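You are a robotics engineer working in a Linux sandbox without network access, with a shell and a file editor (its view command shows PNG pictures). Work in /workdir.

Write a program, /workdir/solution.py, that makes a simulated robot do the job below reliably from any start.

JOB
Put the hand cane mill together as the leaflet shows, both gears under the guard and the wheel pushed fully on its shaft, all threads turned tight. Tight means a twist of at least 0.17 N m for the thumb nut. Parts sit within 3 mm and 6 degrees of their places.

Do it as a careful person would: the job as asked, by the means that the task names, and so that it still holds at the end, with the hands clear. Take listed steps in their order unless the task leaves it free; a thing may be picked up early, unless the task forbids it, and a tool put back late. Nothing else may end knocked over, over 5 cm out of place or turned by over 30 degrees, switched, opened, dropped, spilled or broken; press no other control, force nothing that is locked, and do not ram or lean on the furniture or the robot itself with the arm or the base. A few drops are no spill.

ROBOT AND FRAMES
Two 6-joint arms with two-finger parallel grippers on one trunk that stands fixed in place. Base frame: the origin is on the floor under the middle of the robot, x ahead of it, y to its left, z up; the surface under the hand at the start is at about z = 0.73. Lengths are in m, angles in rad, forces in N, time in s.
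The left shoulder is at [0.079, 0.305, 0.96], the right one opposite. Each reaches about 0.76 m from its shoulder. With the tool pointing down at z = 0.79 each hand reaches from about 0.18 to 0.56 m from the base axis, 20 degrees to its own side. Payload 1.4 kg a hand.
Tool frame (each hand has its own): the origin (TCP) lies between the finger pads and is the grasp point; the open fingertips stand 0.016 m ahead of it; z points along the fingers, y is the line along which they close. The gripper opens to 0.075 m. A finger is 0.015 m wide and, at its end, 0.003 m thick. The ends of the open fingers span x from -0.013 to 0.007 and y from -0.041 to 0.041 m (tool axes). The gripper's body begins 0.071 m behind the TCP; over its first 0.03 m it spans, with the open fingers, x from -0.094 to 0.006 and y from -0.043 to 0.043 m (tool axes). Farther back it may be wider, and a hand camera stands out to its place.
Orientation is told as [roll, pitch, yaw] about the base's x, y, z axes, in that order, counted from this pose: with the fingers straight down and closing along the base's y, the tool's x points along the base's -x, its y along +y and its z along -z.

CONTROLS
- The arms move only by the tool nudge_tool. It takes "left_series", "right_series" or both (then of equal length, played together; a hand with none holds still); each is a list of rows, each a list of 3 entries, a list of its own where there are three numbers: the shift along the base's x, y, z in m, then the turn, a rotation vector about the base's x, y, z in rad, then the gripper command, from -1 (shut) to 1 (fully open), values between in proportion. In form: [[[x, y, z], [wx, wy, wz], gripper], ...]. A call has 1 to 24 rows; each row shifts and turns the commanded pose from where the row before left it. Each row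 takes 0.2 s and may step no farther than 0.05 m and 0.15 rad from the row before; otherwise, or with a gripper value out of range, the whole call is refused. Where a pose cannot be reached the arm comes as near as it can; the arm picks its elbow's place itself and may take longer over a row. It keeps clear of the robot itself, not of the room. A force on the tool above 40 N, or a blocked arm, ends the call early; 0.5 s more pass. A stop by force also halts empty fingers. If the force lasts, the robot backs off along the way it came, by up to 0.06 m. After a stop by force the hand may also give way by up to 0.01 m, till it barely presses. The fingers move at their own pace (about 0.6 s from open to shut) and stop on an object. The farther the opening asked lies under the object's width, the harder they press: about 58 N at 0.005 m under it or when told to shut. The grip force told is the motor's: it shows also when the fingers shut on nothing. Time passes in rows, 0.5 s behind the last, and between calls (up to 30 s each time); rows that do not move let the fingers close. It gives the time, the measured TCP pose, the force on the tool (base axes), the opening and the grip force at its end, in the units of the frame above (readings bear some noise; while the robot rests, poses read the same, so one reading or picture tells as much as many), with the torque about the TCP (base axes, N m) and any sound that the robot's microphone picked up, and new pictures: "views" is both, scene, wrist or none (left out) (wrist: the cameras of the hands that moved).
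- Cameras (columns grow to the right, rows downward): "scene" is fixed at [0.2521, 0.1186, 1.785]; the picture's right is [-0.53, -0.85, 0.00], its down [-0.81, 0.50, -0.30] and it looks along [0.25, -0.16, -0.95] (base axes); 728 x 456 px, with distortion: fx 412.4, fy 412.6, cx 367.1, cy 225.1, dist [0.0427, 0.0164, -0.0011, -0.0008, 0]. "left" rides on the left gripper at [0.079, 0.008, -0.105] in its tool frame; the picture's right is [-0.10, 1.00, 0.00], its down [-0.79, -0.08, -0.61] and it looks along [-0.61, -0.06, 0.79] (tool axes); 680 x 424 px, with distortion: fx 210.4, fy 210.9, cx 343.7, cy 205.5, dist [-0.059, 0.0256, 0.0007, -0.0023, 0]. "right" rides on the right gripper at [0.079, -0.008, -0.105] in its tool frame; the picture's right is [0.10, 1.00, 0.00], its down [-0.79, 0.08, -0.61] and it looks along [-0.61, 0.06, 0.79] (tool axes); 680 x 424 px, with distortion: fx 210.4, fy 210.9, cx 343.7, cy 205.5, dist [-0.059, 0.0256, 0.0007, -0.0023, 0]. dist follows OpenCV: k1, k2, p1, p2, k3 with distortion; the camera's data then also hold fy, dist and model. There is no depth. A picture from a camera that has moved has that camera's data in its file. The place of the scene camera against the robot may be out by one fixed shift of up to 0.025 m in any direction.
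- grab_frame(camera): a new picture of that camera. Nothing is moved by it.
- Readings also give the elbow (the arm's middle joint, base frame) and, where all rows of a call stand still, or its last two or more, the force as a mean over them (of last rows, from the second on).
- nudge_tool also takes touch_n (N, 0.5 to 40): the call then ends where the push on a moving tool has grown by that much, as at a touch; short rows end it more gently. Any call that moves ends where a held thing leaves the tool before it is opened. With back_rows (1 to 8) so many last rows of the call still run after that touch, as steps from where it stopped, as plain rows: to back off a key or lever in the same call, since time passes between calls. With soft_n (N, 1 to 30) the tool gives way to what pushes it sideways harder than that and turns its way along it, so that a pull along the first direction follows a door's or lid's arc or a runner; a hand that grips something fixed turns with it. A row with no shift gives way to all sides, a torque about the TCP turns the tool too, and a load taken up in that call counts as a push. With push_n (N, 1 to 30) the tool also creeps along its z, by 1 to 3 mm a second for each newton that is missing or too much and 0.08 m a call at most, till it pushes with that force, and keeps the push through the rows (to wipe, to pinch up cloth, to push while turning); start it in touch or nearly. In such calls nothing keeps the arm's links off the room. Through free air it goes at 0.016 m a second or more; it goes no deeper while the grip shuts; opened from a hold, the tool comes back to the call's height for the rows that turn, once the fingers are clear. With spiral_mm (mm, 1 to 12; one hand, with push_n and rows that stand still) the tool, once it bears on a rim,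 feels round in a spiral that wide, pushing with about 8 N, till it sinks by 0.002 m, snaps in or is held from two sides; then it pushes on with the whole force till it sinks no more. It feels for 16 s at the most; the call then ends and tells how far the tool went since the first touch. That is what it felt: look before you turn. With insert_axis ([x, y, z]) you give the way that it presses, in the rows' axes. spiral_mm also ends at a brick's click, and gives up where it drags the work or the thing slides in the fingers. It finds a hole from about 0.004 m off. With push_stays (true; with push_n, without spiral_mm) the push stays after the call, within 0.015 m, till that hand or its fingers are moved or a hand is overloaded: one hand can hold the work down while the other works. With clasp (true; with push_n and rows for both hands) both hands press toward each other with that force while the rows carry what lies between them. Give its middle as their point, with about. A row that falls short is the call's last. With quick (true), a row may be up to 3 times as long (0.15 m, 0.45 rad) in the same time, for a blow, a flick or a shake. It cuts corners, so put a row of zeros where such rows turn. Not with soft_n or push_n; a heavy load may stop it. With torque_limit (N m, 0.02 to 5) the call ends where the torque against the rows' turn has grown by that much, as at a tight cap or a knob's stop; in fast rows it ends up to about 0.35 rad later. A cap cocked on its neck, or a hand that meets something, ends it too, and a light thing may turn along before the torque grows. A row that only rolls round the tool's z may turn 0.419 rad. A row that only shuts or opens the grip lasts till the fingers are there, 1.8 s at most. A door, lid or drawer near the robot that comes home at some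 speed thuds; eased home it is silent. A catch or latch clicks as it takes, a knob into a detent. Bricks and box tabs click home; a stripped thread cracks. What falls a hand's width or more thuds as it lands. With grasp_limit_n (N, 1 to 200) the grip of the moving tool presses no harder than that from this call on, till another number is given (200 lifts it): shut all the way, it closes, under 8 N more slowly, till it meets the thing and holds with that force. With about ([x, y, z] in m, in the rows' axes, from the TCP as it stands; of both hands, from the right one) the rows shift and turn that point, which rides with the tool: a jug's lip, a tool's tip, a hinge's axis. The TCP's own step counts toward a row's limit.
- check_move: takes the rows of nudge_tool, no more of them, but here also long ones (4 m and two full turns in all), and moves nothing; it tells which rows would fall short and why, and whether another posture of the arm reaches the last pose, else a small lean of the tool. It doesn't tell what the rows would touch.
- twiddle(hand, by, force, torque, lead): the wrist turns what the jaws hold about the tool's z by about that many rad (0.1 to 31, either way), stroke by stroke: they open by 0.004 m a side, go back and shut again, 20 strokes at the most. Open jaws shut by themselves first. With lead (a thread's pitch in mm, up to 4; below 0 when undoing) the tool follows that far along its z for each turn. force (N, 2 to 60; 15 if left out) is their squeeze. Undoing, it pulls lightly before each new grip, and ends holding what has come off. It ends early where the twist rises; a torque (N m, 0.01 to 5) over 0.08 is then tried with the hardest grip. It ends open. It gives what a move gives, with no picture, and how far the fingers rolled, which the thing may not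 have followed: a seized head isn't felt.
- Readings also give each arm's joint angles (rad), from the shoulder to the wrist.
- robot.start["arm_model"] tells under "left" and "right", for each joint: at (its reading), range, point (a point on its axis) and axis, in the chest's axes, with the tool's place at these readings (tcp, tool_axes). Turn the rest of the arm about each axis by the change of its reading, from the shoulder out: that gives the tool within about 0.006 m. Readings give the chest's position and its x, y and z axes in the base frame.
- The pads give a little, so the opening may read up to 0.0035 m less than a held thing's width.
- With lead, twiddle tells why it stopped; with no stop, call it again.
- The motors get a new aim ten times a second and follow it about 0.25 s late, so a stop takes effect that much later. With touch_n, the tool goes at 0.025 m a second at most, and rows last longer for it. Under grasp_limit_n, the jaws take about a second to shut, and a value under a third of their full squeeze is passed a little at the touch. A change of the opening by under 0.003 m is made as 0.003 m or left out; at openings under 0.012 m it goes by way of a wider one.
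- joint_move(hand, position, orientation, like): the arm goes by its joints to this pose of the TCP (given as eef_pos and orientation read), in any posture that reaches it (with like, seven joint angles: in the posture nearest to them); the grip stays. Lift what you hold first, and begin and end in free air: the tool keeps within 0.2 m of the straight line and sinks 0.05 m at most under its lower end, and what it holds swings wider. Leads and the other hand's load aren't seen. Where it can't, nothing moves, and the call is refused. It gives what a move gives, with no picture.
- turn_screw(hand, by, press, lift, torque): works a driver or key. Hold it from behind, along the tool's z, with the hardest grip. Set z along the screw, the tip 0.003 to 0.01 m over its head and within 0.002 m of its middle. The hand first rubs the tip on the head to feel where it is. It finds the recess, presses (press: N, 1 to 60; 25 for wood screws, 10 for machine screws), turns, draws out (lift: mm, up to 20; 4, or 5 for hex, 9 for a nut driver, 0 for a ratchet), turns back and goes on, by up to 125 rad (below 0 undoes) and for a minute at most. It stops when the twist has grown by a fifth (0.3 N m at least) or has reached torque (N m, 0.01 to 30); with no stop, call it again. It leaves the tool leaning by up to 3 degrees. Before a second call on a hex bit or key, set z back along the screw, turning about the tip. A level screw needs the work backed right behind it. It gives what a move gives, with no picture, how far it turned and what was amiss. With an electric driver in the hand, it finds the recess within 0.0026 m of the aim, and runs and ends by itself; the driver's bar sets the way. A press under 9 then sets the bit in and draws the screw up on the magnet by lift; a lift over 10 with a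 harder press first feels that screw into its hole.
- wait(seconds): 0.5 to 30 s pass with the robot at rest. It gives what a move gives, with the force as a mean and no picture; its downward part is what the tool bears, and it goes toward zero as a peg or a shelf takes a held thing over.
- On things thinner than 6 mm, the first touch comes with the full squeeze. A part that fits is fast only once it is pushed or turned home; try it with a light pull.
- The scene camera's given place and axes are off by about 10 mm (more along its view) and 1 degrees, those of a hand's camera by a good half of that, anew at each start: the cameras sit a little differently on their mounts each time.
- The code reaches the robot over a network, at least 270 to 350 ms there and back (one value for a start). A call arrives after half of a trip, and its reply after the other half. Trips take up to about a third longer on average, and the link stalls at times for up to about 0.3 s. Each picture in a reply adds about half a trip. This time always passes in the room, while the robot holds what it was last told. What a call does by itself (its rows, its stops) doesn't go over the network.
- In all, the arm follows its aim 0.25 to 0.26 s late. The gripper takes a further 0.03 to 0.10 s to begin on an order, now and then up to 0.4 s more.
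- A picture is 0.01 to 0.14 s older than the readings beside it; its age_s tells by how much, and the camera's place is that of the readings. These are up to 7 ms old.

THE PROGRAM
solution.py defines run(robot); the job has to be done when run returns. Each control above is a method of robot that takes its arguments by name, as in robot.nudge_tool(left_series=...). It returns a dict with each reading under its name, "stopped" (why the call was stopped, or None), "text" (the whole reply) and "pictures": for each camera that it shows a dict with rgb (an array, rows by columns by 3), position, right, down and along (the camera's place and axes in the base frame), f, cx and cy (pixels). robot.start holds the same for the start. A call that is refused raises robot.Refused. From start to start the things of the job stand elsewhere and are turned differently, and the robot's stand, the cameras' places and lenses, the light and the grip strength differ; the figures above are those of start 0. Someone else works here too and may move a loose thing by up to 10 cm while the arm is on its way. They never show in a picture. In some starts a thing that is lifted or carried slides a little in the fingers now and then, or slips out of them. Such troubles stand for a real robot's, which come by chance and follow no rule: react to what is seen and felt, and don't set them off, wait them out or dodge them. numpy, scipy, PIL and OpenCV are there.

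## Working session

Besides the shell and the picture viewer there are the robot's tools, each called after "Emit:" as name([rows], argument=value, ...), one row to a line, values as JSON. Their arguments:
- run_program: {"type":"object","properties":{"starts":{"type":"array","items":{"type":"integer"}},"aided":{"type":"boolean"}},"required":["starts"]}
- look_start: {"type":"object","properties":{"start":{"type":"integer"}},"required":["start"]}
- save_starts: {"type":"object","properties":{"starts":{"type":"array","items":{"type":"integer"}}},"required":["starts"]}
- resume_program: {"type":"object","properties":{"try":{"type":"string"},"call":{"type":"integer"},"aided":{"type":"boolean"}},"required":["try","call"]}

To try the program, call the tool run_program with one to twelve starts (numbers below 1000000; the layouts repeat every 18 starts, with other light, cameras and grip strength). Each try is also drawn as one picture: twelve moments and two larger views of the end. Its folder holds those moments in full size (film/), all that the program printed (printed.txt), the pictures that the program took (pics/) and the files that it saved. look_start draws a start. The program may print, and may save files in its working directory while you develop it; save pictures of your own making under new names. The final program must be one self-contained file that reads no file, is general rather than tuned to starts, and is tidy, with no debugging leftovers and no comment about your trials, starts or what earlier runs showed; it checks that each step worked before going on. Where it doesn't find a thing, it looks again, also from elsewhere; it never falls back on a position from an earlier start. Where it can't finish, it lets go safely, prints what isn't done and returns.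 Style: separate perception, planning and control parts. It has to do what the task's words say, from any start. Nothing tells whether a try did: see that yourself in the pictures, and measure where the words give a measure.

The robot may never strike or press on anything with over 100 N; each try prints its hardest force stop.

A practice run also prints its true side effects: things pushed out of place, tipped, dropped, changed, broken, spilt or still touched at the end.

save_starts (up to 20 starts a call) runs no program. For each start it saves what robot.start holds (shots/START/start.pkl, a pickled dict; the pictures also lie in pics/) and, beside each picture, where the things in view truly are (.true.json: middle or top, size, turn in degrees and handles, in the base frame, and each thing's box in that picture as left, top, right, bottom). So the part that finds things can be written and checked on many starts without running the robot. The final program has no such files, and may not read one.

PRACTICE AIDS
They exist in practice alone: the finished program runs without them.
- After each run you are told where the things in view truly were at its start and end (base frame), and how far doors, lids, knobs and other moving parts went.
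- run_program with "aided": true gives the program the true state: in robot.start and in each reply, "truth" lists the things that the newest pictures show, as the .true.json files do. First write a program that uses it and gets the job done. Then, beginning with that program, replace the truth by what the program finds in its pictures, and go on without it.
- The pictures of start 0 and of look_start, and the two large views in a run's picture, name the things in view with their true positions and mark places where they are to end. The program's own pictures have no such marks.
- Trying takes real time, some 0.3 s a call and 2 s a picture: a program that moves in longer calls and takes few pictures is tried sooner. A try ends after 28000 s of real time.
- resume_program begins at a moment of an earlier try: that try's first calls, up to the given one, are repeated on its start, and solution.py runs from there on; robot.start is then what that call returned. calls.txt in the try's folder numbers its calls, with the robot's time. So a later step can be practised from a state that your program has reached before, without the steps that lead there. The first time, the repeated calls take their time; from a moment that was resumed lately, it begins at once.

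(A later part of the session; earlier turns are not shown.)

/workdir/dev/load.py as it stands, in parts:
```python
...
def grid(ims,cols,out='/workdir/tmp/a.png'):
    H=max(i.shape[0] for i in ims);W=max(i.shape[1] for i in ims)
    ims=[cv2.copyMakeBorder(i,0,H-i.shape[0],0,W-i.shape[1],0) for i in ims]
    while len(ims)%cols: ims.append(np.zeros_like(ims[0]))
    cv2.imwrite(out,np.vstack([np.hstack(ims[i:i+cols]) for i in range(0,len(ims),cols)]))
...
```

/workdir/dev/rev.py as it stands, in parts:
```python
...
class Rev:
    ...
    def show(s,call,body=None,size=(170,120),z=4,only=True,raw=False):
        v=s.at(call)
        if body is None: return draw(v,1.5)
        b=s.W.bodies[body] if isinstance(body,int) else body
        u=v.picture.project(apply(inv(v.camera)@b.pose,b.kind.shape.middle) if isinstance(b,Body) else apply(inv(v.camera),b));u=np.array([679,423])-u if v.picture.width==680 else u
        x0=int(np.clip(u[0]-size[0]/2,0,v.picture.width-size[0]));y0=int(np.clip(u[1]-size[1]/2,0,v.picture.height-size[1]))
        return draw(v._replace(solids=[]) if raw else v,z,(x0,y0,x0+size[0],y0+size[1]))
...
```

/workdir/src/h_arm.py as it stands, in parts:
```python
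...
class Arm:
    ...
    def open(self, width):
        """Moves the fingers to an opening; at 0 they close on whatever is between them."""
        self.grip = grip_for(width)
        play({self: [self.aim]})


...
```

```bash
cd /workdir && sed -n 403,482p runs/023_start22/log.txt | cut -c1-165
```

```text
246  CHECKPOINT 2 call 246 t 454 cpu 84
246  install half bearing
246   get_free
246   fetch half_bearing3 half bearing 
246    route L 2.1
246    pick half_bearing3 left w23 g[ 0.  -0.  12.8] z[   0    0 -100] seat 
247      > r 24 p [ 278.5 -428.   970.3] lag [-0.8 -0.7 -0.6] [ 0.1 -0.2 -0.2] F [-1.2  1.  -0.7] w 36.6
247     close_on half_bearing3 left w23 g[ 0.  -0.  12.8] z[   0    0 -100] seat
248       > l 1 p [270.5 432.5 968.2] lag [1.4 0.  0.6] [-0.1 -0.1  0.4] F [ 0.   0.3 -0.9] w 44.0
249       > l 13 p [493.  384.3 801.3] lag [ 1.6  0.6 -0.8] [ 0.2  0.2 -0.1] F [-2.  -0.3  1.5] w 44.0
250      look left lef1:66/348 sho7:60/180 dou4:61/166 fee10:69/22 hal5:72/121 han17:67/196 thu6:80/90 rig2:77/201 *hal3:64/95
251       > l 5 p [492.6 384.8 801.1] lag [ 2.   0.1 -0.6] [ 0.2  0.1 -0.2] F [-0.7  0.6  0.8] w 44.0
252       > l 5 p [495.1 384.4 801. ] lag [-0.5  0.4 -0.5] [ 0.1 -0.1  0. ] F [0.2 0.3 1.4] w 44.0
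253       > l 5 p [494.3 384.7 781. ] lag [ 0.3  0.1 -0.5] [ 0.1 -0.2  0.1] F [0.1 0.8 1.5] w 44.0
254      look left lef1:64/313 sho7:59/206 dou4:67/202 fee10:76/31 hal5:73/147 thu6:80/90 rig2:76/173 han17:60/153 *hal3:64/107
255       > l 3 p [495.4 384.6 763.4] lag [-0.8  0.3 -0.9] [ 0.2 -0.2  0.1] F [ 0.2 -0.6  0.9] w 44.0
256      look left lef1:62/273 sho7:62/218 dou4:72/217 fee10:75/32 hal5:72/171 rig2:77/141 han17:63/88 thu6:82/48 *hal3:68/130
257       > l 5 p [493.4 385.2 759.5] lag [ 1.2 -0.4  1. ] [-0.2 -0.2  0.2] F [-0.5  0.2  0.6] w 44.0
258       > l 5 p [495.2 384.7 760.3] lag [-0.7  0.1  0.1] [-0.3 -0.1  0.3] F [-3.4 -0.7  0.1] w 44.0
259       > l 5 p [494.4 385.  760.5] lag [ 0.1 -0.2  0. ] [-0.1  0.2  0.2] F [ 1.6 -0.6  0.9] w 44.0
260       > l 1 p [494.2 384.8 760.4] lag [0.2 0.1 0.1] [-0.   0.1  0.1] F [-0.6  0.   1.1] w 22.6
261      > l 6 p [494.2 385.3 770.5] lag [ 0.1 -0.6  3.3] [-0.   0.1  0. ] F [ 4.   1.1 -2. ] w 22.6
262      > l 6 p [494.1 384.4 799.2] lag [0.2 0.3 1.2] [-0.   0.1  0.1] F [ 2.4  1.1 -0.9] w 22.6
263     look left lef1:66/335 sho7:60/212 dou4:62/173 fee10:66/59 hal5:73/126 han17:65/192 thu6:81/94 rig2:76/198 *hal3:67/116
263   get_free
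263   deliver left half bearing 
263    insert left half bearing 
264     MOVED half bearing [386.  71. 897.] [306. 141. 895.] tilt 0
264      > l 18 p [305.8 139.7 907.6] lag [ 1.4 -0.5  0.8] [-0.1 -0.1  0.5] F [ 1.7 -0.2 -1.5] w 22.6
265     look left fra0:71/383 lef1:60/43 rig2:56/398 jui8:76/148 lon15:70/145 han17:64/249 fee10:68/20 hal11:51/64 dou12:68/209 *hal3:52/113
266      > l 5 p [306.  139.8 908.7] lag [ 1.4 -0.7 -0.4] [-0.2 -0.1  0.6] F [-0.1  0.8 -0.9] w 22.6
267      > l 5 p [306.9 140.1 907.9] lag [ 0.5 -1.   0.4] [0.  0.  0.2] F [ 1.3 -0.4 -0.5] w 22.6
268      > l 5 p [306.3 138.4 908.8] lag [ 1.1  0.7 -0.5] [-0.1 -0.  -0. ] F [ 0.5  0.2 -0.2] w 22.6
269      > l 5 p [306.9 138.7 908. ] lag [0.5 0.5 0.3] [-0.1 -0.  -0.2] F [ 0.5 -0.3  0.2] w 22.6
269     _enter left half bearing  
270       > l 6 p [307.7 139.5 894. ] lag [-0.3 -0.4 -0. ] [ 0.2  0.1 -0.3] F [ 0.1 -0.5 -0.3] w 22.6
271       > l 5 p [307.6 138.9 894.3] lag [-0.2  0.2 -0.3] [0.2 0.1 0. ] F [ 0.2  0.5 -0.7] w 22.6
272       > l 5 p [307.1 138.8 894.1] lag [ 0.3  0.3 -0.1] [0.1 0.1 0.1] F [ 0.1 -0.7 -0.5] w 22.6
273       > l 5 p [306.7 138.7 894. ] lag [ 0.7  0.4 -0. ] [ 0. -0. -0.] F [ 0.4  0.  -0.1] w 22.6
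274      look left fra0:70/385 lef1:52/27 rig2:55/390 jui8:75/160 lon15:69/140 han17:66/254 hal11:52/66 fee10:70/22 dou12:71/221 *hal3:49/112
275       > l 5 p [308.1 138.7 894.4] lag [-0.6  0.4 -0.4] [ 0.1  0.  -0.1] F [-0.6 -0.3 -0.3] w 22.6
276       > l 5 p [307.5 139.3 893.9] lag [-0.  -0.2  0.1] [ 0.1  0.  -0.1] F [ 0.  -0.5 -1.1] w 22.6
277      look left fra0:69/387 lef1:53/31 rig2:56/390 jui8:75/160 lon15:67/143 han17:64/258 hal11:49/63 fee10:70/22 dou12:68/224 *hal3:49/111
278       > l 2 p [306.9 139.4 888.1] lag [ 0.7 -0.2  1.4] [ 0.1 -0.2 -0. ] F [-1.5  0.7 -0.5] w 22.6
279       > l 2 p [307.4 139.1 884.8] lag [0.2 0.1 0.1] [-0.  -0.4  0. ] F [-0.7  0.4 -0.4] w 22.6
280       > l 3 p [307.6 139.8 877.9] lag [-0.1 -0.6  0.2] [-0.  -0.2 -0.1] F [ 0.  -0.3 -0.2] w 22.6
281       > l 3 p [307.3 140.1 870.7] lag [ 0.2 -0.9  0.5] [-0.  -0.2 -0.1] F [-0.9 -1.  -0.9] w 22.6
282       > l 3 p [307.4 139.9 864.3] lag [ 0.1 -0.7  0. ] [-0.  -0.2 -0.1] F [-0.2 -0.1 -0.3] w 22.6
283       > l 3 p [307.4 139.3 857.5] lag [ 0.1 -0.1 -0. ] [-0.1 -0.3 -0.1] F [-0.2 -0.3  0.1] w 22.6
284       > l 3 p [307.4 139.4 850.7] lag [ 0.1 -0.2 -0.1] [-0.  -0.2 -0.1] F [ 0.4 -0.5 -0.3] w 22.6
285       > l 3 p [307.4 139.5 844.2] lag [ 0.  -0.3 -0.4] [ 0.  -0.3 -0.1] F [ 0.2 -0.3  0.4] w 22.6
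286       > l 3 p [307.9 139.3 837.1] lag [-0.5 -0.1 -0.2] [-0.  -0.2 -0.1] F [-0.3 -0.4  0.2] w 22.6
287       > l 3 p [307.5 139.4 829.9] lag [-0.  -0.2  0.2] [-0.  -0.3 -0.1] F [ 0.1 -0.2 -0.5] w 22.6
288       > l 3 p [307.9 139.4 823.6] lag [-0.5 -0.2 -0.4] [-0.  -0.3 -0.1] F [ 1.  -0.4  0.1] w 22.6
289       > l 3 p [307.6 139.1 816.5] lag [-0.2  0.  -0.2] [-0.  -0.4 -0.1] F [-0.9 -0.3  0. ] w 22.6
290       > l 2 p [307.6 139.5 814.6] lag [-0.2 -0.4 -0.4] [ 0.1 -0.3 -0.1] F [-0.4  0.  -0.3] w 22.6
291     look left fra0:72/352 jui8:64/238 rig2:61/258 hal11:62/88 han17:63/140 lon15:32/45 *hal3:28/34
292      > l 2 p [307.6 139.4 814.4] lag [ 0.2 -0.   0.1] [-0.  0.  0.] F [-0.4 -0.4 -0.1] w 22.6
293      > l 3 p [307.9 139.8 818.8] lag [-0.3 -0.4  1.4] [-0.1 -0.2 -0.1] F [-0.8 -1.2 -2.1] w 22.6
294      > l 3 p [307.4 139.6 824.2] lag [ 0.2 -0.2  1.9] [-0.1 -0.1 -0. ] F [ 0.9 -0.5 -2.8] w 22.6
295      > l 3 p [307.8 140.1 829.6] lag [-0.2 -0.7  2.3] [-0.1 -0.2 -0. ] F [ 0.1 -0.7 -2.1] w 22.6
296      > l 3 p [307.4 140.  835.3] lag [ 0.2 -0.6  2.5] [-0.  -0.2 -0. ] F [-0.4  1.2 -2.6] w 22.6
297      > l 3 p [307.4 139.6 842.1] lag [ 0.2 -0.2  1.5] [ 0.1 -0.1  0. ] F [-0.3 -0.5 -1.8] w 22.6
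298      > l 3 p [307.6 139.3 848. ] lag [0.1 0.1 1.4] [-0.1 -0.4  0. ] F [ 0.2  0.  -2.3] w 22.6
299      > l 3 p [307.4 139.3 853.5] lag [0.3 0.1 1.9] [-0.  -0.3  0. ] F [ 0.1 -0.6 -1.5] w 22.6
300      > l 3 p [307.8 139.2 859.7] lag [-0.1  0.2  1.5] [-0.1 -0.4  0. ] F [ 0.1  0.  -1.8] w 22.6
301      > l 3 p [307.6 139.4 865.1] lag [0.1 0.  1.9] [-0.  -0.3  0. ] F [ 0.2  0.5 -1.5] w 22.6
302      > l 3 p [307.5 139.5 870.2] lag [ 0.2 -0.1  2.7] [-0.1 -0.4  0. ] F [ 0.6  0.1 -1.9] w 22.6
303      > l 3 p [308.1 139.2 876.9] lag [-0.4  0.2  1.8] [-0.1 -0.4  0. ] F [ 1.  -1.7 -2. ] w 22.6
304      > l 3 p [307.8 139.5 881.9] lag [-0.  -0.1  2.7] [-0.  -0.3  0. ] F [-0.3 -0.1 -2. ] w 22.6
305      > l 3 p [307.8 139.3 887.5] lag [-0.   0.1  2.9] [ 0.  -0.3  0. ] F [-0.5 -0.2 -2.7] w 22.6
306      > l 3 p [307.9 139.3 893.6] lag [-0.1  0.1  2.6] [-0.1 -0.4 -0. ] F [ 0.2  0.4 -2.2] w 22.6
307      > l 3 p [308.3 139.2 900.2] lag [-0.5  0.2  1.9] [ 0.  -0.3 -0. ] F [ 0.1 -0.3 -2.1] w 22.6
308      > l 3 p [307.8 139.6 905.1] lag [ 0.1 -0.2  2.8] [-0.1 -0.4 -0. ] F [ 0.5  0.5 -2.3] w 22.6
309      > l 2 p [307.5 139.  905.6] lag [-0.5 -0.3  2.4] [ 0.1 -0.5  0.3] F [ 1.2  0.3 -2.4] w 22.6
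309     TROUBLE insert the half bearing is not in the hand as it was
309    TROUBLE deliver the half bearing is not in the hand as it was
309   recover 
309   get_free
309   deliver left half bearing 
```

```bash
cd /workdir && sed -n 1225,1256p runs/023_start17/log.txt | cut -c1-175; echo; sed -n 160,200p runs/023_start19/log.txt | cut -c1-175
```

```text
817       > l 2 p [403.   74.4 911.5] lag [-0.6  0.2 -0.8] [ 0.  -0.1  0.1] F [-1.3  1.1  0.6] w 23.3
818       > l 2 p [403.1  74.3 906.8] lag [-0.7  0.3 -0.6] [-0.1 -0.2  0.1] F [-0.3 -0.6 -0.3] w 23.3
819       > l 2 p [402.5  74.3 905.3] lag [-0.1  0.3 -1.9] [ 0.  -0.3  0.1] F [ 0.  -1.   0.5] w 23.3
820       > l 2 p [402.3  75.3 903.6] lag [ 0.1 -0.6 -3.1] [ 0.  -0.3  0. ] F [ 2.4 -3.1  8.1] w 23.3
821     look left fra0:66/204 lon15:62/98 top16:64/211 rig2:72/449 sho7:64/47 jui8:74/92 dou12:52/25 han17:72/232 *thu14:66/46
821     let_go left frame0 [   2.4   -0.4 1000. ]
822       > l 2 p [402.3  74.6 904.3] lag [ 0.2  0.  -0.4] [-0.  -0.1 -0. ] F [-3.5  2.   0.4] w 23.3
822      withdraw left [   2.4   -0.4 1000. ]
823        > l 1 p [402.3  74.6 904.3] lag [ 0.2  0.  -0.4] [-0.  -0.1 -0. ] F [-2.   1.5 -0.3] w 37.4
824        > l 7 p [403.   73.1 942.8] lag [-0.3  1.3  1.6] [ 0.  -0.2  0.1] F [ 2.8 -0.7  1. ] w 37.4
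824   get_free
824   finish thumb_nut14 thumb nut
824    examine thumb_nut14 thumb nut
825     look left fra0:67/203 lon15:72/94 rig2:72/449 top16:62/204 sho7:65/38 jui8:75/77 han17:72/311 lef1:70/21 *thu14:83/44
825    OFF [-0.   0.1  5.3] 0.0
825    tighten thumb_nut14 thumb nut
826      > l 1 p [403.5  73.8 942.4] lag [-0.2  1.2  1.6] [ 0.  -0.1  0.2] F [ 2.  -0.9  0.6] w 37.4
826     TROUBLE tighten the left arm finds no free way
826    TROUBLE finish the left arm finds no free way
826   recover 
826   get_free
826   finish thumb_nut14 thumb nut
826    examine thumb_nut14 thumb nut
827     look left fra0:68/203 lon15:73/94 rig2:71/449 top16:63/207 sho7:63/38 jui8:77/76 han17:73/313 lef1:70/21 *thu14:82/43
827    OFF [-0.   0.1  5.3] 0.1
827    tighten thumb_nut14 thumb nut
828      > l 1 p [403.4  73.7 942.2] lag [-0.2  1.2  1.6] [ 0.  -0.1  0.2] F [ 1.3 -1.4  0.8] w 37.4
828     TROUBLE tighten the left arm finds no free way
828    TROUBLE finish the left arm finds no free way
828   recover 
828   get_free
828   finish thumb_nut14 thumb nut

97      > l 1 p [400.  151.9 810.9] lag [ 0.3 -0.2  2.1] [ 0.1 -0.  -0.1] F [ 0.9  0.1 -1.5] w 40.3
98      > l 16 p [415.8 169.5 819.3] lag [ 0.2  0.2 -1.1] [-0.3  0.3  0.4] F [-2.9  1.  -0.6] w 40.3
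99     look left lef1:72/178 fra0:64/320 jui8:74/356 sho7:38/30 dou4:38/28 hal3:64/34 hal5:65/51 thu6:79/37
100      > l 5 p [412.  166.8 796.6] lag [-0.4 -1.5 -1.7] [-0.3  0.3  0.3] F [-0.3  0.5  1.2] w 40.3
101     look left lef1:69/176 fra0:64/294 jui8:73/409 sho7:36/63 dou4:23/33L hal3:72/32 hal5:74/45 thu6:82/44
102      > l 3 p [409.  162.  784.7] lag [-0.1 -0.  -5.2] [0.2 0.1 0.4] F [-1.3 -1.1  6.8] w 40.3
103      > l 5 p [408.3 161.5 784.4] lag [ 0.7  0.5 -4.9] [ 0.4 -0.1  0.4] F [-4.7 -1.7  8.2] w 40.3
104      > l 5 p [408.2 160.6 783.3] lag [ 0.8  1.4 -3.8] [ 0.1 -0.4  0.3] F [-3.8 -0.1 12.6] w 40.3
105      > l 5 p [408.  160.5 783. ] lag [ 1.   1.4 -3.5] [ 0.6 -0.4  0. ] F [-5.  -2.1 17.4] w 40.3
106      > l 5 p [407.3 160.1 782. ] lag [ 1.7  1.8 -2.5] [ 0.6 -0.3  0.1] F [-6.8 -1.4 22.8] w 40.3
107      > l 7 p [402.9 155.8 776.9] lag [-6.2 -6.8  5.3] [-1.9  1.6 -0.1] F [-3.5  1.7 18.2] w 39.9
108     look left lef1:56/180 fra0:59/251 sho7:45/60 hal5:71/47 thu6:77/45 *jui8:72/479
109     MOVED feed chute [521. 242. 776.] [525. 244. 775.] tilt 6
109      > l 8 p [411.6 167.2 816. ] lag [ 0.3 -0.5  1.4] [-0.  -0.2 -0.3] F [ 0.7 -0.1 -0.8] w 40.3
109    examine juice_pan8 juice pan
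110     look left lef1:68/175 fra0:62/315 sho7:36/23 hal3:73/36 hal5:64/42 thu6:81/35 *jui8:71/355
110    OFF [-0.9 29.   4.7] 5.4
110    push juice_pan8 0.02999 [-0.9 78.  33.3] [   -0. -1000.    -0.] [1000.    0.    0.] 0.04
111      > l 1 p [410.8 166.3 815. ] lag [ 0.2 -0.5  1.3] [-0.  -0.2 -0.3] F [ 1.8 -0.8 -0.2] w 40.3
112      > l 2 p [409.8 161.1 816.3] lag [-0.1  0.5 -0.3] [-0.4 -0.1 -0.2] F [-2.8 -0.1  0.3] w 40.3
113     look left lef1:76/184 fra0:64/340 jui8:74/331 sho7:44/68 hal3:69/30 hal5:68/43 thu6:83/44
114      > l 6 p [407.4 159.5 795.4] lag [-0.3 -0.9 -3.1] [-0.2 -0.  -0. ] F [-0.3  0.1  3.3] w 40.3
115     look left lef1:76/219 fra0:65/317 jui8:72/417 sho7:55/51 hal5:71/51 thu6:81/46
116      > l 3 p [403.6 156.1 790.5] lag [  1.6   0.1 -13.9] [ 0.5 -0.1  0. ] F [-5.5  1.5 23.1] w 39.9
117      > l 5 p [398.1 156.1 791.3] lag [  7.1   0.2 -14.6] [ 0.5 -1.8 -0.1] F [-5.9  1.3 22.7] w 39.9
118      > l 6 p [395.1 155.7 786.6] lag [10.1  0.6 -9.7] [ 0.4 -3.1 -0.1] F [-8.3  0.7 32.4] w 39.5
119     !! nudge_tool stopped in row 5 (left hand): the force on the tool passed its limit at 40 N (the readings are from after the stop); the commanded pose is now the measur
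119      > l 5 p [394.1 155.5 794. ] lag [-0. -0. -0.] [-0.  0.  0.] F [-2.9  1.2 16.5] w 40.3
119     TROUBLE push a move ended early (stopped in row 5 (left hand): the force on the tool passed its limit at 40 N (the readings are from after the stop); the commanded pos
119    TROUBLE finish a move ended early (stopped in row 5 (left hand): the force on the tool passed its limit at 40 N (the readings are from after the stop); the commanded po
119   recover 
119   get_free
120     > l 2 p [394.6 155.5 793.8] lag [-0.5 -0.   0.2] [-0.   0.2  0.1] F [-2.1  1.1 16.2] w 40.3
121     > l 3 p [395.  155.8 795.1] lag [-0.4 -0.3  4.5] [-0.1  0.1 -0. ] F [-1.3  0.9 10.3] w 40.3
122     > l 3 p [395.6 156.8 796.5] lag [-1.  -1.3  8.9] [-0.4  0.   0.1] F [1.5 0.4 3.2] w 40.3
123    MOVED feed chute [520. 242. 776.] [526. 246. 774.] tilt 5
123     > l 3 p [395.6 156.9 800.4] lag [-1.1 -1.4 10.9] [-0.4  0.  -0. ] F [-0.4 -0.9 -0.1] w 40.3
124    look left *fra0:63/326 lef1:70/212 jui8:72/359 sho7:56/35 hal5:67/34 thu6:80/47
124   locate double_bearing4
124    search double_bearing4  [436.1 303.6 750. ] 0.33
124     -> fit 0.20/103[401.3 567.7 744.6] fit 0.19/94[406.4 565.2 745.3] fit 0.19/92[414.8 569.9 744.2]
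```

```bash
cd /workdir && cat > tmp/v.py <<'EOF'
exec(open('/workdir/dev/rev.py').read())
R=Rev('023_start22')
ims=[R.show(c,3,size=(130,90),z=4,raw=r) for c in (277,291) for r in (True,False)]
ims+=[R.show(c,3,size=(130,90),z=4,raw=r) for c in (461,466) for r in (True,False)]
grid(ims,2)
EOF
python tmp/v.py; sed -n 684,712p runs/023_start22/log.txt | cut -c1-175
```

```text
457       > l 3 p [314.6 148.9 871.7] lag [0.7 0.1 0.9] [-0.1 -0.1  0.2] F [ 1.3 -0.2  0.1] w 22.6
457      withdraw left [   2.     0.8 1000. ]
458       MOVED half bearing [307. 140. 801.] [307. 140. 784.] tilt 0
458        > l 1 p [315.4 149.  872. ] lag [-0.1 -0.   0.6] [-0.1 -0.1 -0. ] F [-1.2  0.   0. ] w 36.6
459        > l 7 p [315.5 149.3 909.1] lag [-0.8 -0.3  2.6] [ 0.1 -0.  -0.2] F [ 0.4 -0.7 -1.3] w 36.6
459   get_free
459   finish half_bearing3 half bearing
459    examine half_bearing3 half bearing
460     look left fra0:66/333 rig2:58/437 jui8:74/94 lon15:67/176 han17:73/279 top16:81/128 hal11:68/59 dou12:73/100 fee10:65/47 hal13:71/60 thu14:81/43 *hal3:30/68
460     inspect [306.3 139.7 859.6] 0.08  
461       > l 1 p [316.2 148.5 910.4] lag [-1.2  0.3  1.4] [-0.1 -0.1 -0. ] F [1.5 0.  0. ] w 74.7
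462       > l 11 p [282.  158.8 933.5] lag [1.3 0.1 0.2] [ 0.2 -0.7 -0.2] F [1.5 0.  0.5] w 74.7
463      look left fra0:62/416 rig2:66/326 lef1:68/193 jui8:65/59 lon15:69/90 sho7:40/46 han17:58/43 top16:69/55 fee10:62/47 hal11:59/41 dou12:63/71 hal13:65/48 hal5:63/39 thu
463     inspect [306.3 139.7 859.6] 0.08  
464       > l 13 p [271.5 431.8 968.7] lag [0.4 0.7 0.5] [ 0.2  0.3 -0.2] F [-2.5 -2.  -0.9] w 74.7
465       > r 1 p [ 278.6 -427.6  970.4] lag [-0.9 -0.9 -0.7] [-0.  -0.3  0. ] F [0.3 0.2 0.4] w 75.1
466       > r 24 p [312.8  95.1 927. ] lag [ 1.   1.6 -0.3] [0.5 0.2 0.1] F [-2.9 -2.1 -0.1] w 75.1
467      look right fra0:59/372 lef1:69/233 rig2:69/347 jui8:78/185 lon15:74/155 han17:58/236 gea9:69/49 hal11:36/49 dou12:70/188 hal5:59/20 top16:76/50 *hal3:18/82
467     inspect [306.4 139.7 859.6] 0.08  
468       > r 24 p [ 279.5 -428.7  970.5] lag [-1.7 -0.3 -0.8] [-0.   0.4  0.4] F [ 0.7 -0.6 -0.2] w 75.1
469       > l 17 p [310.1 170.6 933.7] lag [ 1.5 -1.4  0. ] [-0.6 -0.  -0.2] F [-0.4  0.6 -0.3] w 74.7
470      look left fra0:65/374 rig2:71/213 jui8:70/101 han17:67/128 hal11:57/43 dou12:53/29 hal13:57/25 *hal3:9/99
470     TROUBLE examine the half bearing is not in its seat
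470    TROUBLE finish the half bearing is not in its seat
470   recover 
470   get_free
470   locate half_bearing3
470    search half_bearing3  [306.4 139.6 750. ] 0.33
470     -> fit 0.12/28[ 201.8 -117.9  746.7] fit 0.10/26[ 199.9 -116.3  743.3] fit 0.08/48[182.8 -21.  742.3]
```

View /workdir/tmp/a.png

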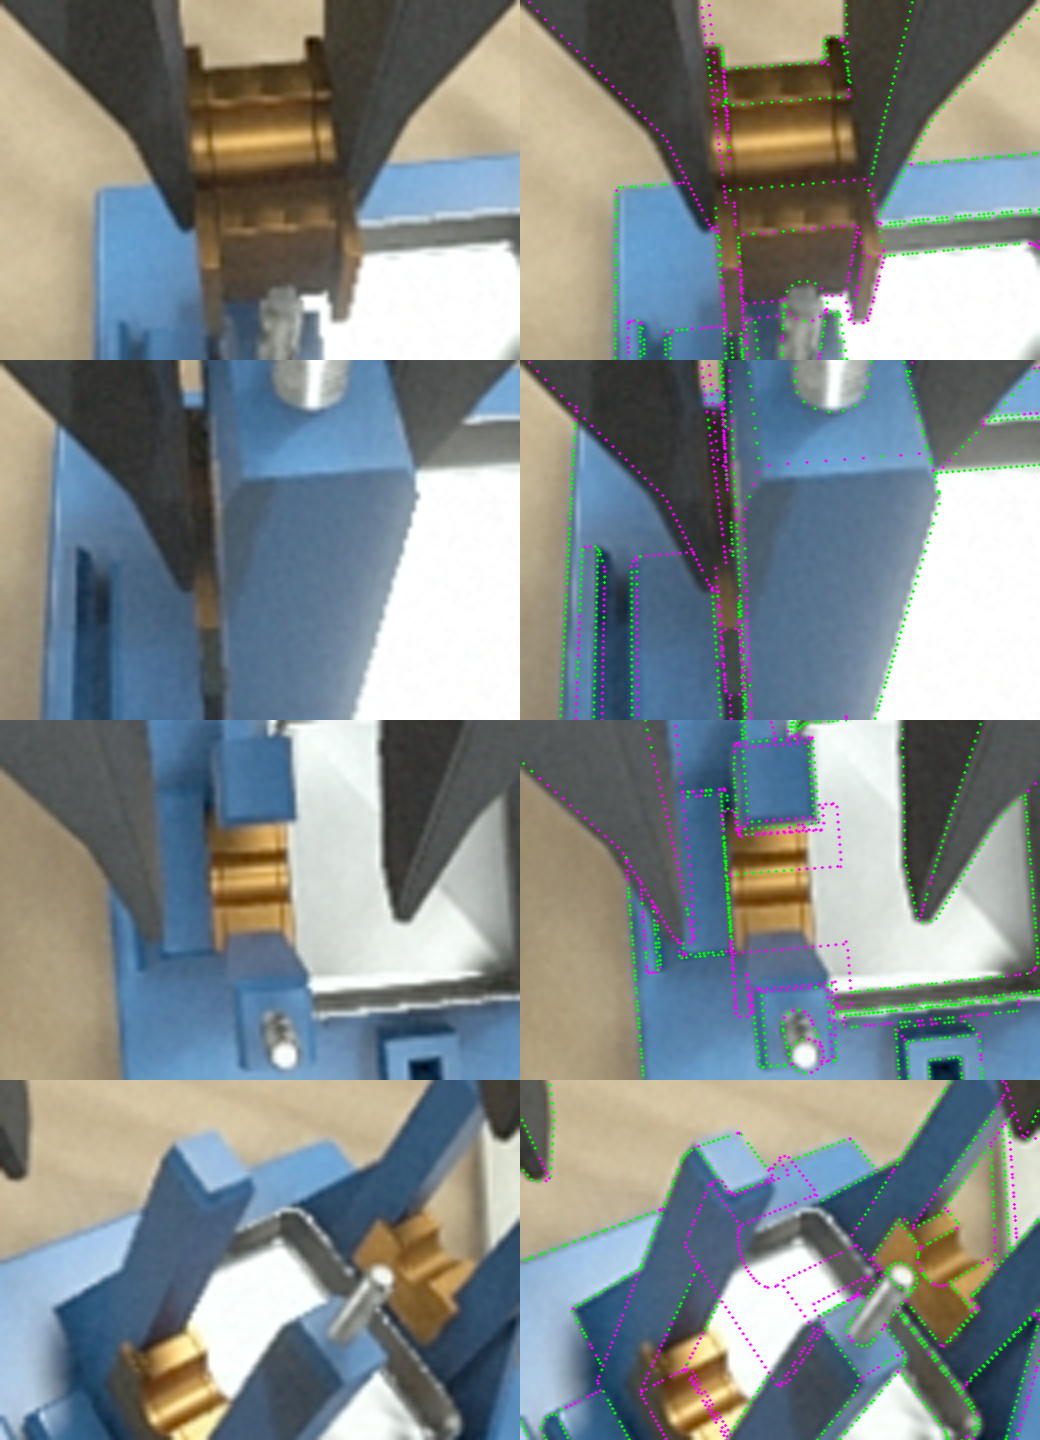

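```bash
cd /workdir && cat src/c_vision.py
```

```text
# ======================================================================================
# Perception: pictures, and the fitting of models to their edges
# ======================================================================================
RANDOM = np.random.default_rng(0)


class Picture:
    """A picture with its lens, its colour gradients and each paint's likelihood for every pixel."""

    def __init__(self, data, balance=(1, 1, 1)):
        self.focal = np.array([data['f'], data['fy']], np.float32)
        self.centre = np.array([data['cx'], data['cy']], np.float32)
        self.dist = [float(k) for k in data['dist']]
        self.rgb = np.asarray(data['rgb'])
        self.height, self.width = self.rgb.shape[:2]
        self.field = 1.02 * np.hypot(self.width, self.height) / 2 / self.focal[0]
        image = cv2.GaussianBlur(self.rgb.astype(np.float32) / 255, (0, 0), 0.6)
        self.slope_x = cv2.Scharr(image, -1, 1, 0, scale=1 / 32)
        self.slope_y = cv2.Scharr(image, -1, 0, 1, scale=1 / 32)
        self.level = cv2.blur(image.max(2), (5, 5)) + 0.15
        self.paints = self._paint_likelihoods(image * np.float32(balance))

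    @staticmethod
    def _paint_likelihoods(image):
        hue, saturation, value = cv2.split(cv2.cvtColor(image, cv2.COLOR_RGB2HSV))

        def tone(middle, full, none, grey, strong):
            return ramp(abs((hue - middle + 180) % 360 - 180), none, full) * ramp(saturation, grey, strong)

        lit = ramp(value, 0.04, 0.10)
        return {BLUE: tone(212, 15, 30, 0.12, 0.28) * lit,
                BRASS: tone(32, 9, 15, 0.48, 0.62) * lit,
                RED: tone(356, 12, 22, 0.35, 0.5) * lit,
                YELLOW: tone(52, 7, 13, 0.4, 0.58) * lit,
                BLACK: ramp(value, 0.42, 0.25) * ramp(saturation * value, 0.12, 0.06)}

    @cached_property
    def grain(self):
        """Each pixel's edge as a vector at twice its normal's angle, of length 1 for a clear edge."""
        gx, gy = self.slope_x, self.slope_y
        field = np.dstack([(gx * gx - gy * gy).sum(2), 2 * (gx * gy).sum(2)]) / self.level[..., None] ** 2
        return cv2.GaussianBlur(field / (norm(field)[..., None] + 0.045 ** 2), (0, 0), 0.8)

    def project(self, points):
        """Pixels of points in the camera's frame."""
        depth = np.maximum(points[..., 2], 1e-3)
        x, y = points[..., 0] / depth, points[..., 1] / depth
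        k1, k2, p1, p2, k3 = self.dist
        r2 = np.minimum(x * x + y * y, 9)
        gain = 1 + r2 * (k1 + r2 * (k2 + r2 * k3)) + 2 * (p1 * y + p2 * x)
        return np.stack([x * gain + p2 * r2, y * gain + p1 * r2], axis=-1) * self.focal + self.centre

    def rays(self, pixels):
        """Unit rays in the camera's frame."""
        K = np.array([[self.focal[0], 0, self.centre[0]], [0, self.focal[1], self.centre[1]], [0, 0, 1]])
        xy = cv2.undistortPoints(np.asarray(pixels, float).reshape(-1, 1, 2), K, np.array(self.dist))[:, 0]
        return unit(np.c_[xy, np.ones(len(xy))])

    def shows(self, points, border=3):
        pixels = self.project(points)
        return ((points[..., 2] > 0.02) & (np.hypot(points[..., 0], points[..., 1]) < self.field * points[..., 2])
                & (pixels > border).all(-1) & (pixels < [self.width - 1 - border, self.height - 1 - border]).all(-1))

    @staticmethod
    def sample(image, pixels):
        """The image at pixels of the shape (rows, columns, 2)."""
        return cv2.remap(image, np.ascontiguousarray(pixels, np.float32), None, cv2.INTER_LINEAR)


def first_hits(solids, rays, shrink=0.0):
    """Distance and paint of what each camera ray meets; solids lists (shape, pose in the camera's frame)."""
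    reach, paint = np.full(len(rays), np.inf), np.zeros(len(rays), int)
    for shape, T in solids:
        r, p = shape.cast(-T[:3, :3].T @ T[:3, 3], rays @ T[:3, :3], shrink)
        paint, reach = np.where(r < reach, p, paint), np.minimum(r, reach)
    return reach, paint


class Outline:
    """The visible edge points of a model that sits at local in a root, with the picture's edges near each."""

    def __init__(self, picture, shape, root, local, solids, spacing=3.0, most=400):
        self.picture, edges, T = picture, shape.edges, root @ local
        middle = apply(T, shape.middle)
        self.solids = [(s, P) for s, P in solids if self._overlap(middle, shape.radius, apply(P, s.middle), s.radius)]
        points = apply(T, edges.points)
        facing = np.einsum('nkd,nd->nk', edges.normals, points @ T[:3, :3])
        index = np.flatnonzero(picture.shows(points) & (~edges.smooth | (facing[:, 0] * facing[:, 1] < 0)))
        points = points[index]
        tangent = picture.project(points + edges.along[index] @ T[:3, :3].T * 1e-4) - picture.project(points)
        length = norm(tangent) * shape.step / 1e-4
        spacing = max(spacing, length.sum() / (2 * most))
        keep = np.diff(np.floor(np.cumsum(np.minimum(length, spacing)) / spacing + 1e-6), prepend=0) > 0
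        keep[keep] = first_hits(self.solids, unit(points[keep]), 0.25 * MM)[0] > norm(points[keep]) - 0.3 * MM
        points, index = points[keep], index[keep]
        self.count, self.own = len(index), edges.paints[index]
        self.normal = unit(tangent[keep]) @ np.array([[0, 1.0], [-1.0, 0]])
        moved = picture.project(points[:, None] + np.vstack([np.zeros(3), root[:3, :3].T * 1e-5]))
        self.pixels = moved[:, 0]
        slope = ((moved[:, 1:] - moved[:, :1]) * self.normal[:, None]).sum(2) / 1e-5
        self.gradient = np.c_[slope, np.cross(apply(local, edges.points[index]), slope)]
        self.noise = np.hypot(0.45, 0.15 * MM * norm(slope))
        self.share = self._shares(spacing) * np.minimum((0.53 / self.noise) ** 2, 1)

    def _shares(self, spacing):
        """Edges of the model that fall on each other in the picture share one edge's weight."""
        apart, normal = self.pixels[:, None] - self.pixels, self.normal[:, None]
        across = abs((apart * normal).sum(2))
        along = abs(apart[..., 0] * normal[..., 1] - apart[..., 1] * normal[..., 0])
        overlap = ramp(across, 2.2, 0.8) * ramp(along, 0.8 * spacing, 0.2 * spacing) * (abs(self.normal @ self.normal.T) > 0.9)
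        return 1 / np.maximum(overlap.sum(1), 1)

    @staticmethod
    def _overlap(a, ra, b, rb):
        cones = np.arcsin(np.minimum([ra / norm(a), rb / norm(b)], 1))
        return cones.max() > 1.5 or np.arccos(np.clip(unit(a) @ unit(b), -1, 1)) < cones.sum() + 0.02

    def search(self, window, rim_only=False):
        """Looks along each point's normal for edges that have the right paints on their two sides."""
        picture, normal, self.window = self.picture, self.normal, window
        offsets = np.arange(-window - 3, window + 4, dtype=float)
        line = self.pixels[:, None] + offsets[:, None] * normal[:, None]
        gx, gy = picture.sample(picture.slope_x, line), picture.sample(picture.slope_y, line)
        nx, ny = normal[:, None, :1], normal[:, None, 1:]
        across, lengthwise = norm(gx * nx + gy * ny), norm(gx * ny - gy * nx)
        strength = np.maximum(across - 1.2 * lengthwise, 0) / (picture.sample(picture.level, line) + 1e-6)
        before, here, after = across[:, 2:-4], across[:, 3:-3], across[:, 4:-2]
        strength = strength[:, 3:-3] ** 2
        weight = strength / (strength + 0.035 ** 2) * ((here > before) & (here >= after))
        beside = picture.rays(np.vstack([self.pixels - 1.5 * normal, self.pixels + 1.5 * normal]))
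        sides = first_hits(self.solids, beside)[1].reshape(2, -1) == self.own
        self.rim = sides[0] != sides[1]
        for paint in set(self.own) & set(picture.paints):
            rows = self.own == paint
            likely = picture.sample(picture.paints[paint], line[rows])
            for side, seen in zip(sides, (likely[:, 1:-5], likely[:, 5:-1])):
                weight[rows] *= np.where(side[rows, None], 0.15 + 0.85 * seen, 1 - 0.8 * seen)
        if rim_only:
            weight *= self.rim[:, None]
        place = offsets[3:-3] + np.clip(0.5 * (after - before) / (2 * here - before - after + 1e-9), -0.5, 0.5)
        best = np.argsort(-weight, axis=1)[:, :min(8, 2 + window // 2)]
        self.found, self.weight = np.take_along_axis(place, best, 1), np.take_along_axis(weight, best, 1)


class Matches:
    """The outlines of one rigid group in some pictures, taken together."""

    def __init__(self, outlines, spread, rim_only):
        self.outlines = outlines
        self.gradient, self.noise, self.share = self._all('gradient'), self._all('noise'), self._all('share')
        self.blur = np.sqrt((self.gradient @ spread * self.gradient).sum(1).mean())
        self.window = int(np.clip(3 * self.blur + 2, 4, 48))
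        for outline in outlines:
            outline.search(self.window, rim_only)
        self.found, self.weight, self.rim = self._all('found'), self._all('weight'), self._all('rim')

    def _all(self, name):
        return np.concatenate([getattr(outline, name) for outline in self.outlines])

    def match(self, step, sigma):
        """For each point, how far the picture's edge lies beyond it after the step, and the confidence in that."""
        gap = self.found - (self.gradient @ step)[:, None]
        share = self.weight * np.exp(-0.5 * (gap / sigma) ** 2)
        total = share.sum(1)
        return (share * gap).sum(1) / (total + 1e-9), total / (total + 0.15)

    def best_step(self, covariance, tries=480):
        """The step, drawn from a Gaussian, that lays the outlines best on the pictures' edges."""
        root = square_root(covariance)
        some = slice(None, None, len(self.found) // 350 + 1)
        gradient, span = (self.gradient[some] @ root).astype(np.float32), 4 * self.window
        grid = np.arange(span + 1, dtype=np.float32) / 2 - self.window
        gaps = (self.found[some, :, None].astype(np.float32) - grid) ** 2
        rows = np.arange(len(gradient)) * (span + 1)
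        mean, spread = np.zeros(6), np.eye(6) * 1.3
        for _ in range(9):
            sigma = np.float32(max(0.9, 0.35 * np.sqrt(((gradient @ spread) ** 2).sum(1).mean())))
            table = np.log1p((self.weight[some, :, None] * np.exp(gaps / (-2 * sigma ** 2))).max(1) / 0.2)
            table[:, [0, -1]] = 0
            steps = mean + RANDOM.standard_normal((tries, 6)) @ spread.T
            steps[0] = mean
            at = np.clip(2 * steps.astype(np.float32) @ gradient.T + span / 2 + 0.5, 0, span).astype(int)
            score = table.ravel()[at + rows] @ self.share[some] - 1.0 * (steps ** 2).sum(1)
            elite = steps[np.argsort(-score)[:tries // 20]]
            mean = elite.mean(0)
            spread = np.linalg.cholesky(0.85 * np.cov(elite.T) + 0.1 * spread @ spread.T)
            if sigma <= 0.91:
                break
        return root @ mean


View = namedtuple('View', 'picture camera solids')
Fit = namedtuple('Fit', 'pose information pull score count')
NO_FIT = Fit(None, None, None, 0.0, 0)


def in_camera(view, skip=()):
    """The view's solids in its camera's frame, without those that belong to the owners in skip."""
    return [(shape, inv(view.camera) @ T) for owner, shape, T in view.solids if owner not in skip]


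def fit(views, members, T, covariance, skip=(), rim_only=False):
    """Fits a rigid group of (shape, local pose), thought to be at T give or take the covariance, to the views.

    The result holds the best pose, the normal equations of the pictures' evidence on a step from there, and the share
    of the group's edge points that the pictures bear out.
    """
    others, now, spread = [in_camera(view, skip) for view in views], T, covariance
    for rounds_left in (3, 2, 1, 0):
        outlines = []
        for view, solids in zip(views, others):
            root = inv(view.camera) @ now
            solids = solids + [(shape, root @ local) for shape, local in members]
            outlines += [Outline(view.picture, shape, root, local, solids) for shape, local in members]
        outlines = [outline for outline in outlines if outline.count > 3]
        if sum(outline.count for outline in outlines) < 12:
            return NO_FIT
        matches = Matches(outlines, spread, rim_only)
        if matches.blur < 1.0 or not rounds_left:
            break
        now = stepped(now, matches.best_step(spread))
        spread = spread * max(0.2, 0.7 / matches.blur) ** 2
    start, step, G = step_between(T, now), np.zeros(6), matches.gradient
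    for sigma in (1.6, 1.3, 1.1, 1.0, 0.9, 0.8, 0.8):
        gap, confidence = matches.match(step, sigma)
        confidence = confidence * matches.share
        weight = confidence / matches.noise ** 2 * min(1.0, 40 * len(views) / (confidence.sum() + 1e-9))
        information = G.T @ (G * weight[:, None])
        pull = G.T @ (weight * gap) + information @ (start + step)
        step = covariance @ np.linalg.solve(np.eye(6) + information @ covariance, pull) - start
    counts = matches.share * np.where(matches.rim, 1.0, 0.0 if rim_only else 0.6)
    score = counts @ matches.match(step, 0.8)[1] / (counts.sum() + 1e-9)
    return Fit(stepped(now, step), information, pull - information @ (start + step), score, int(matches.share.sum()))
```

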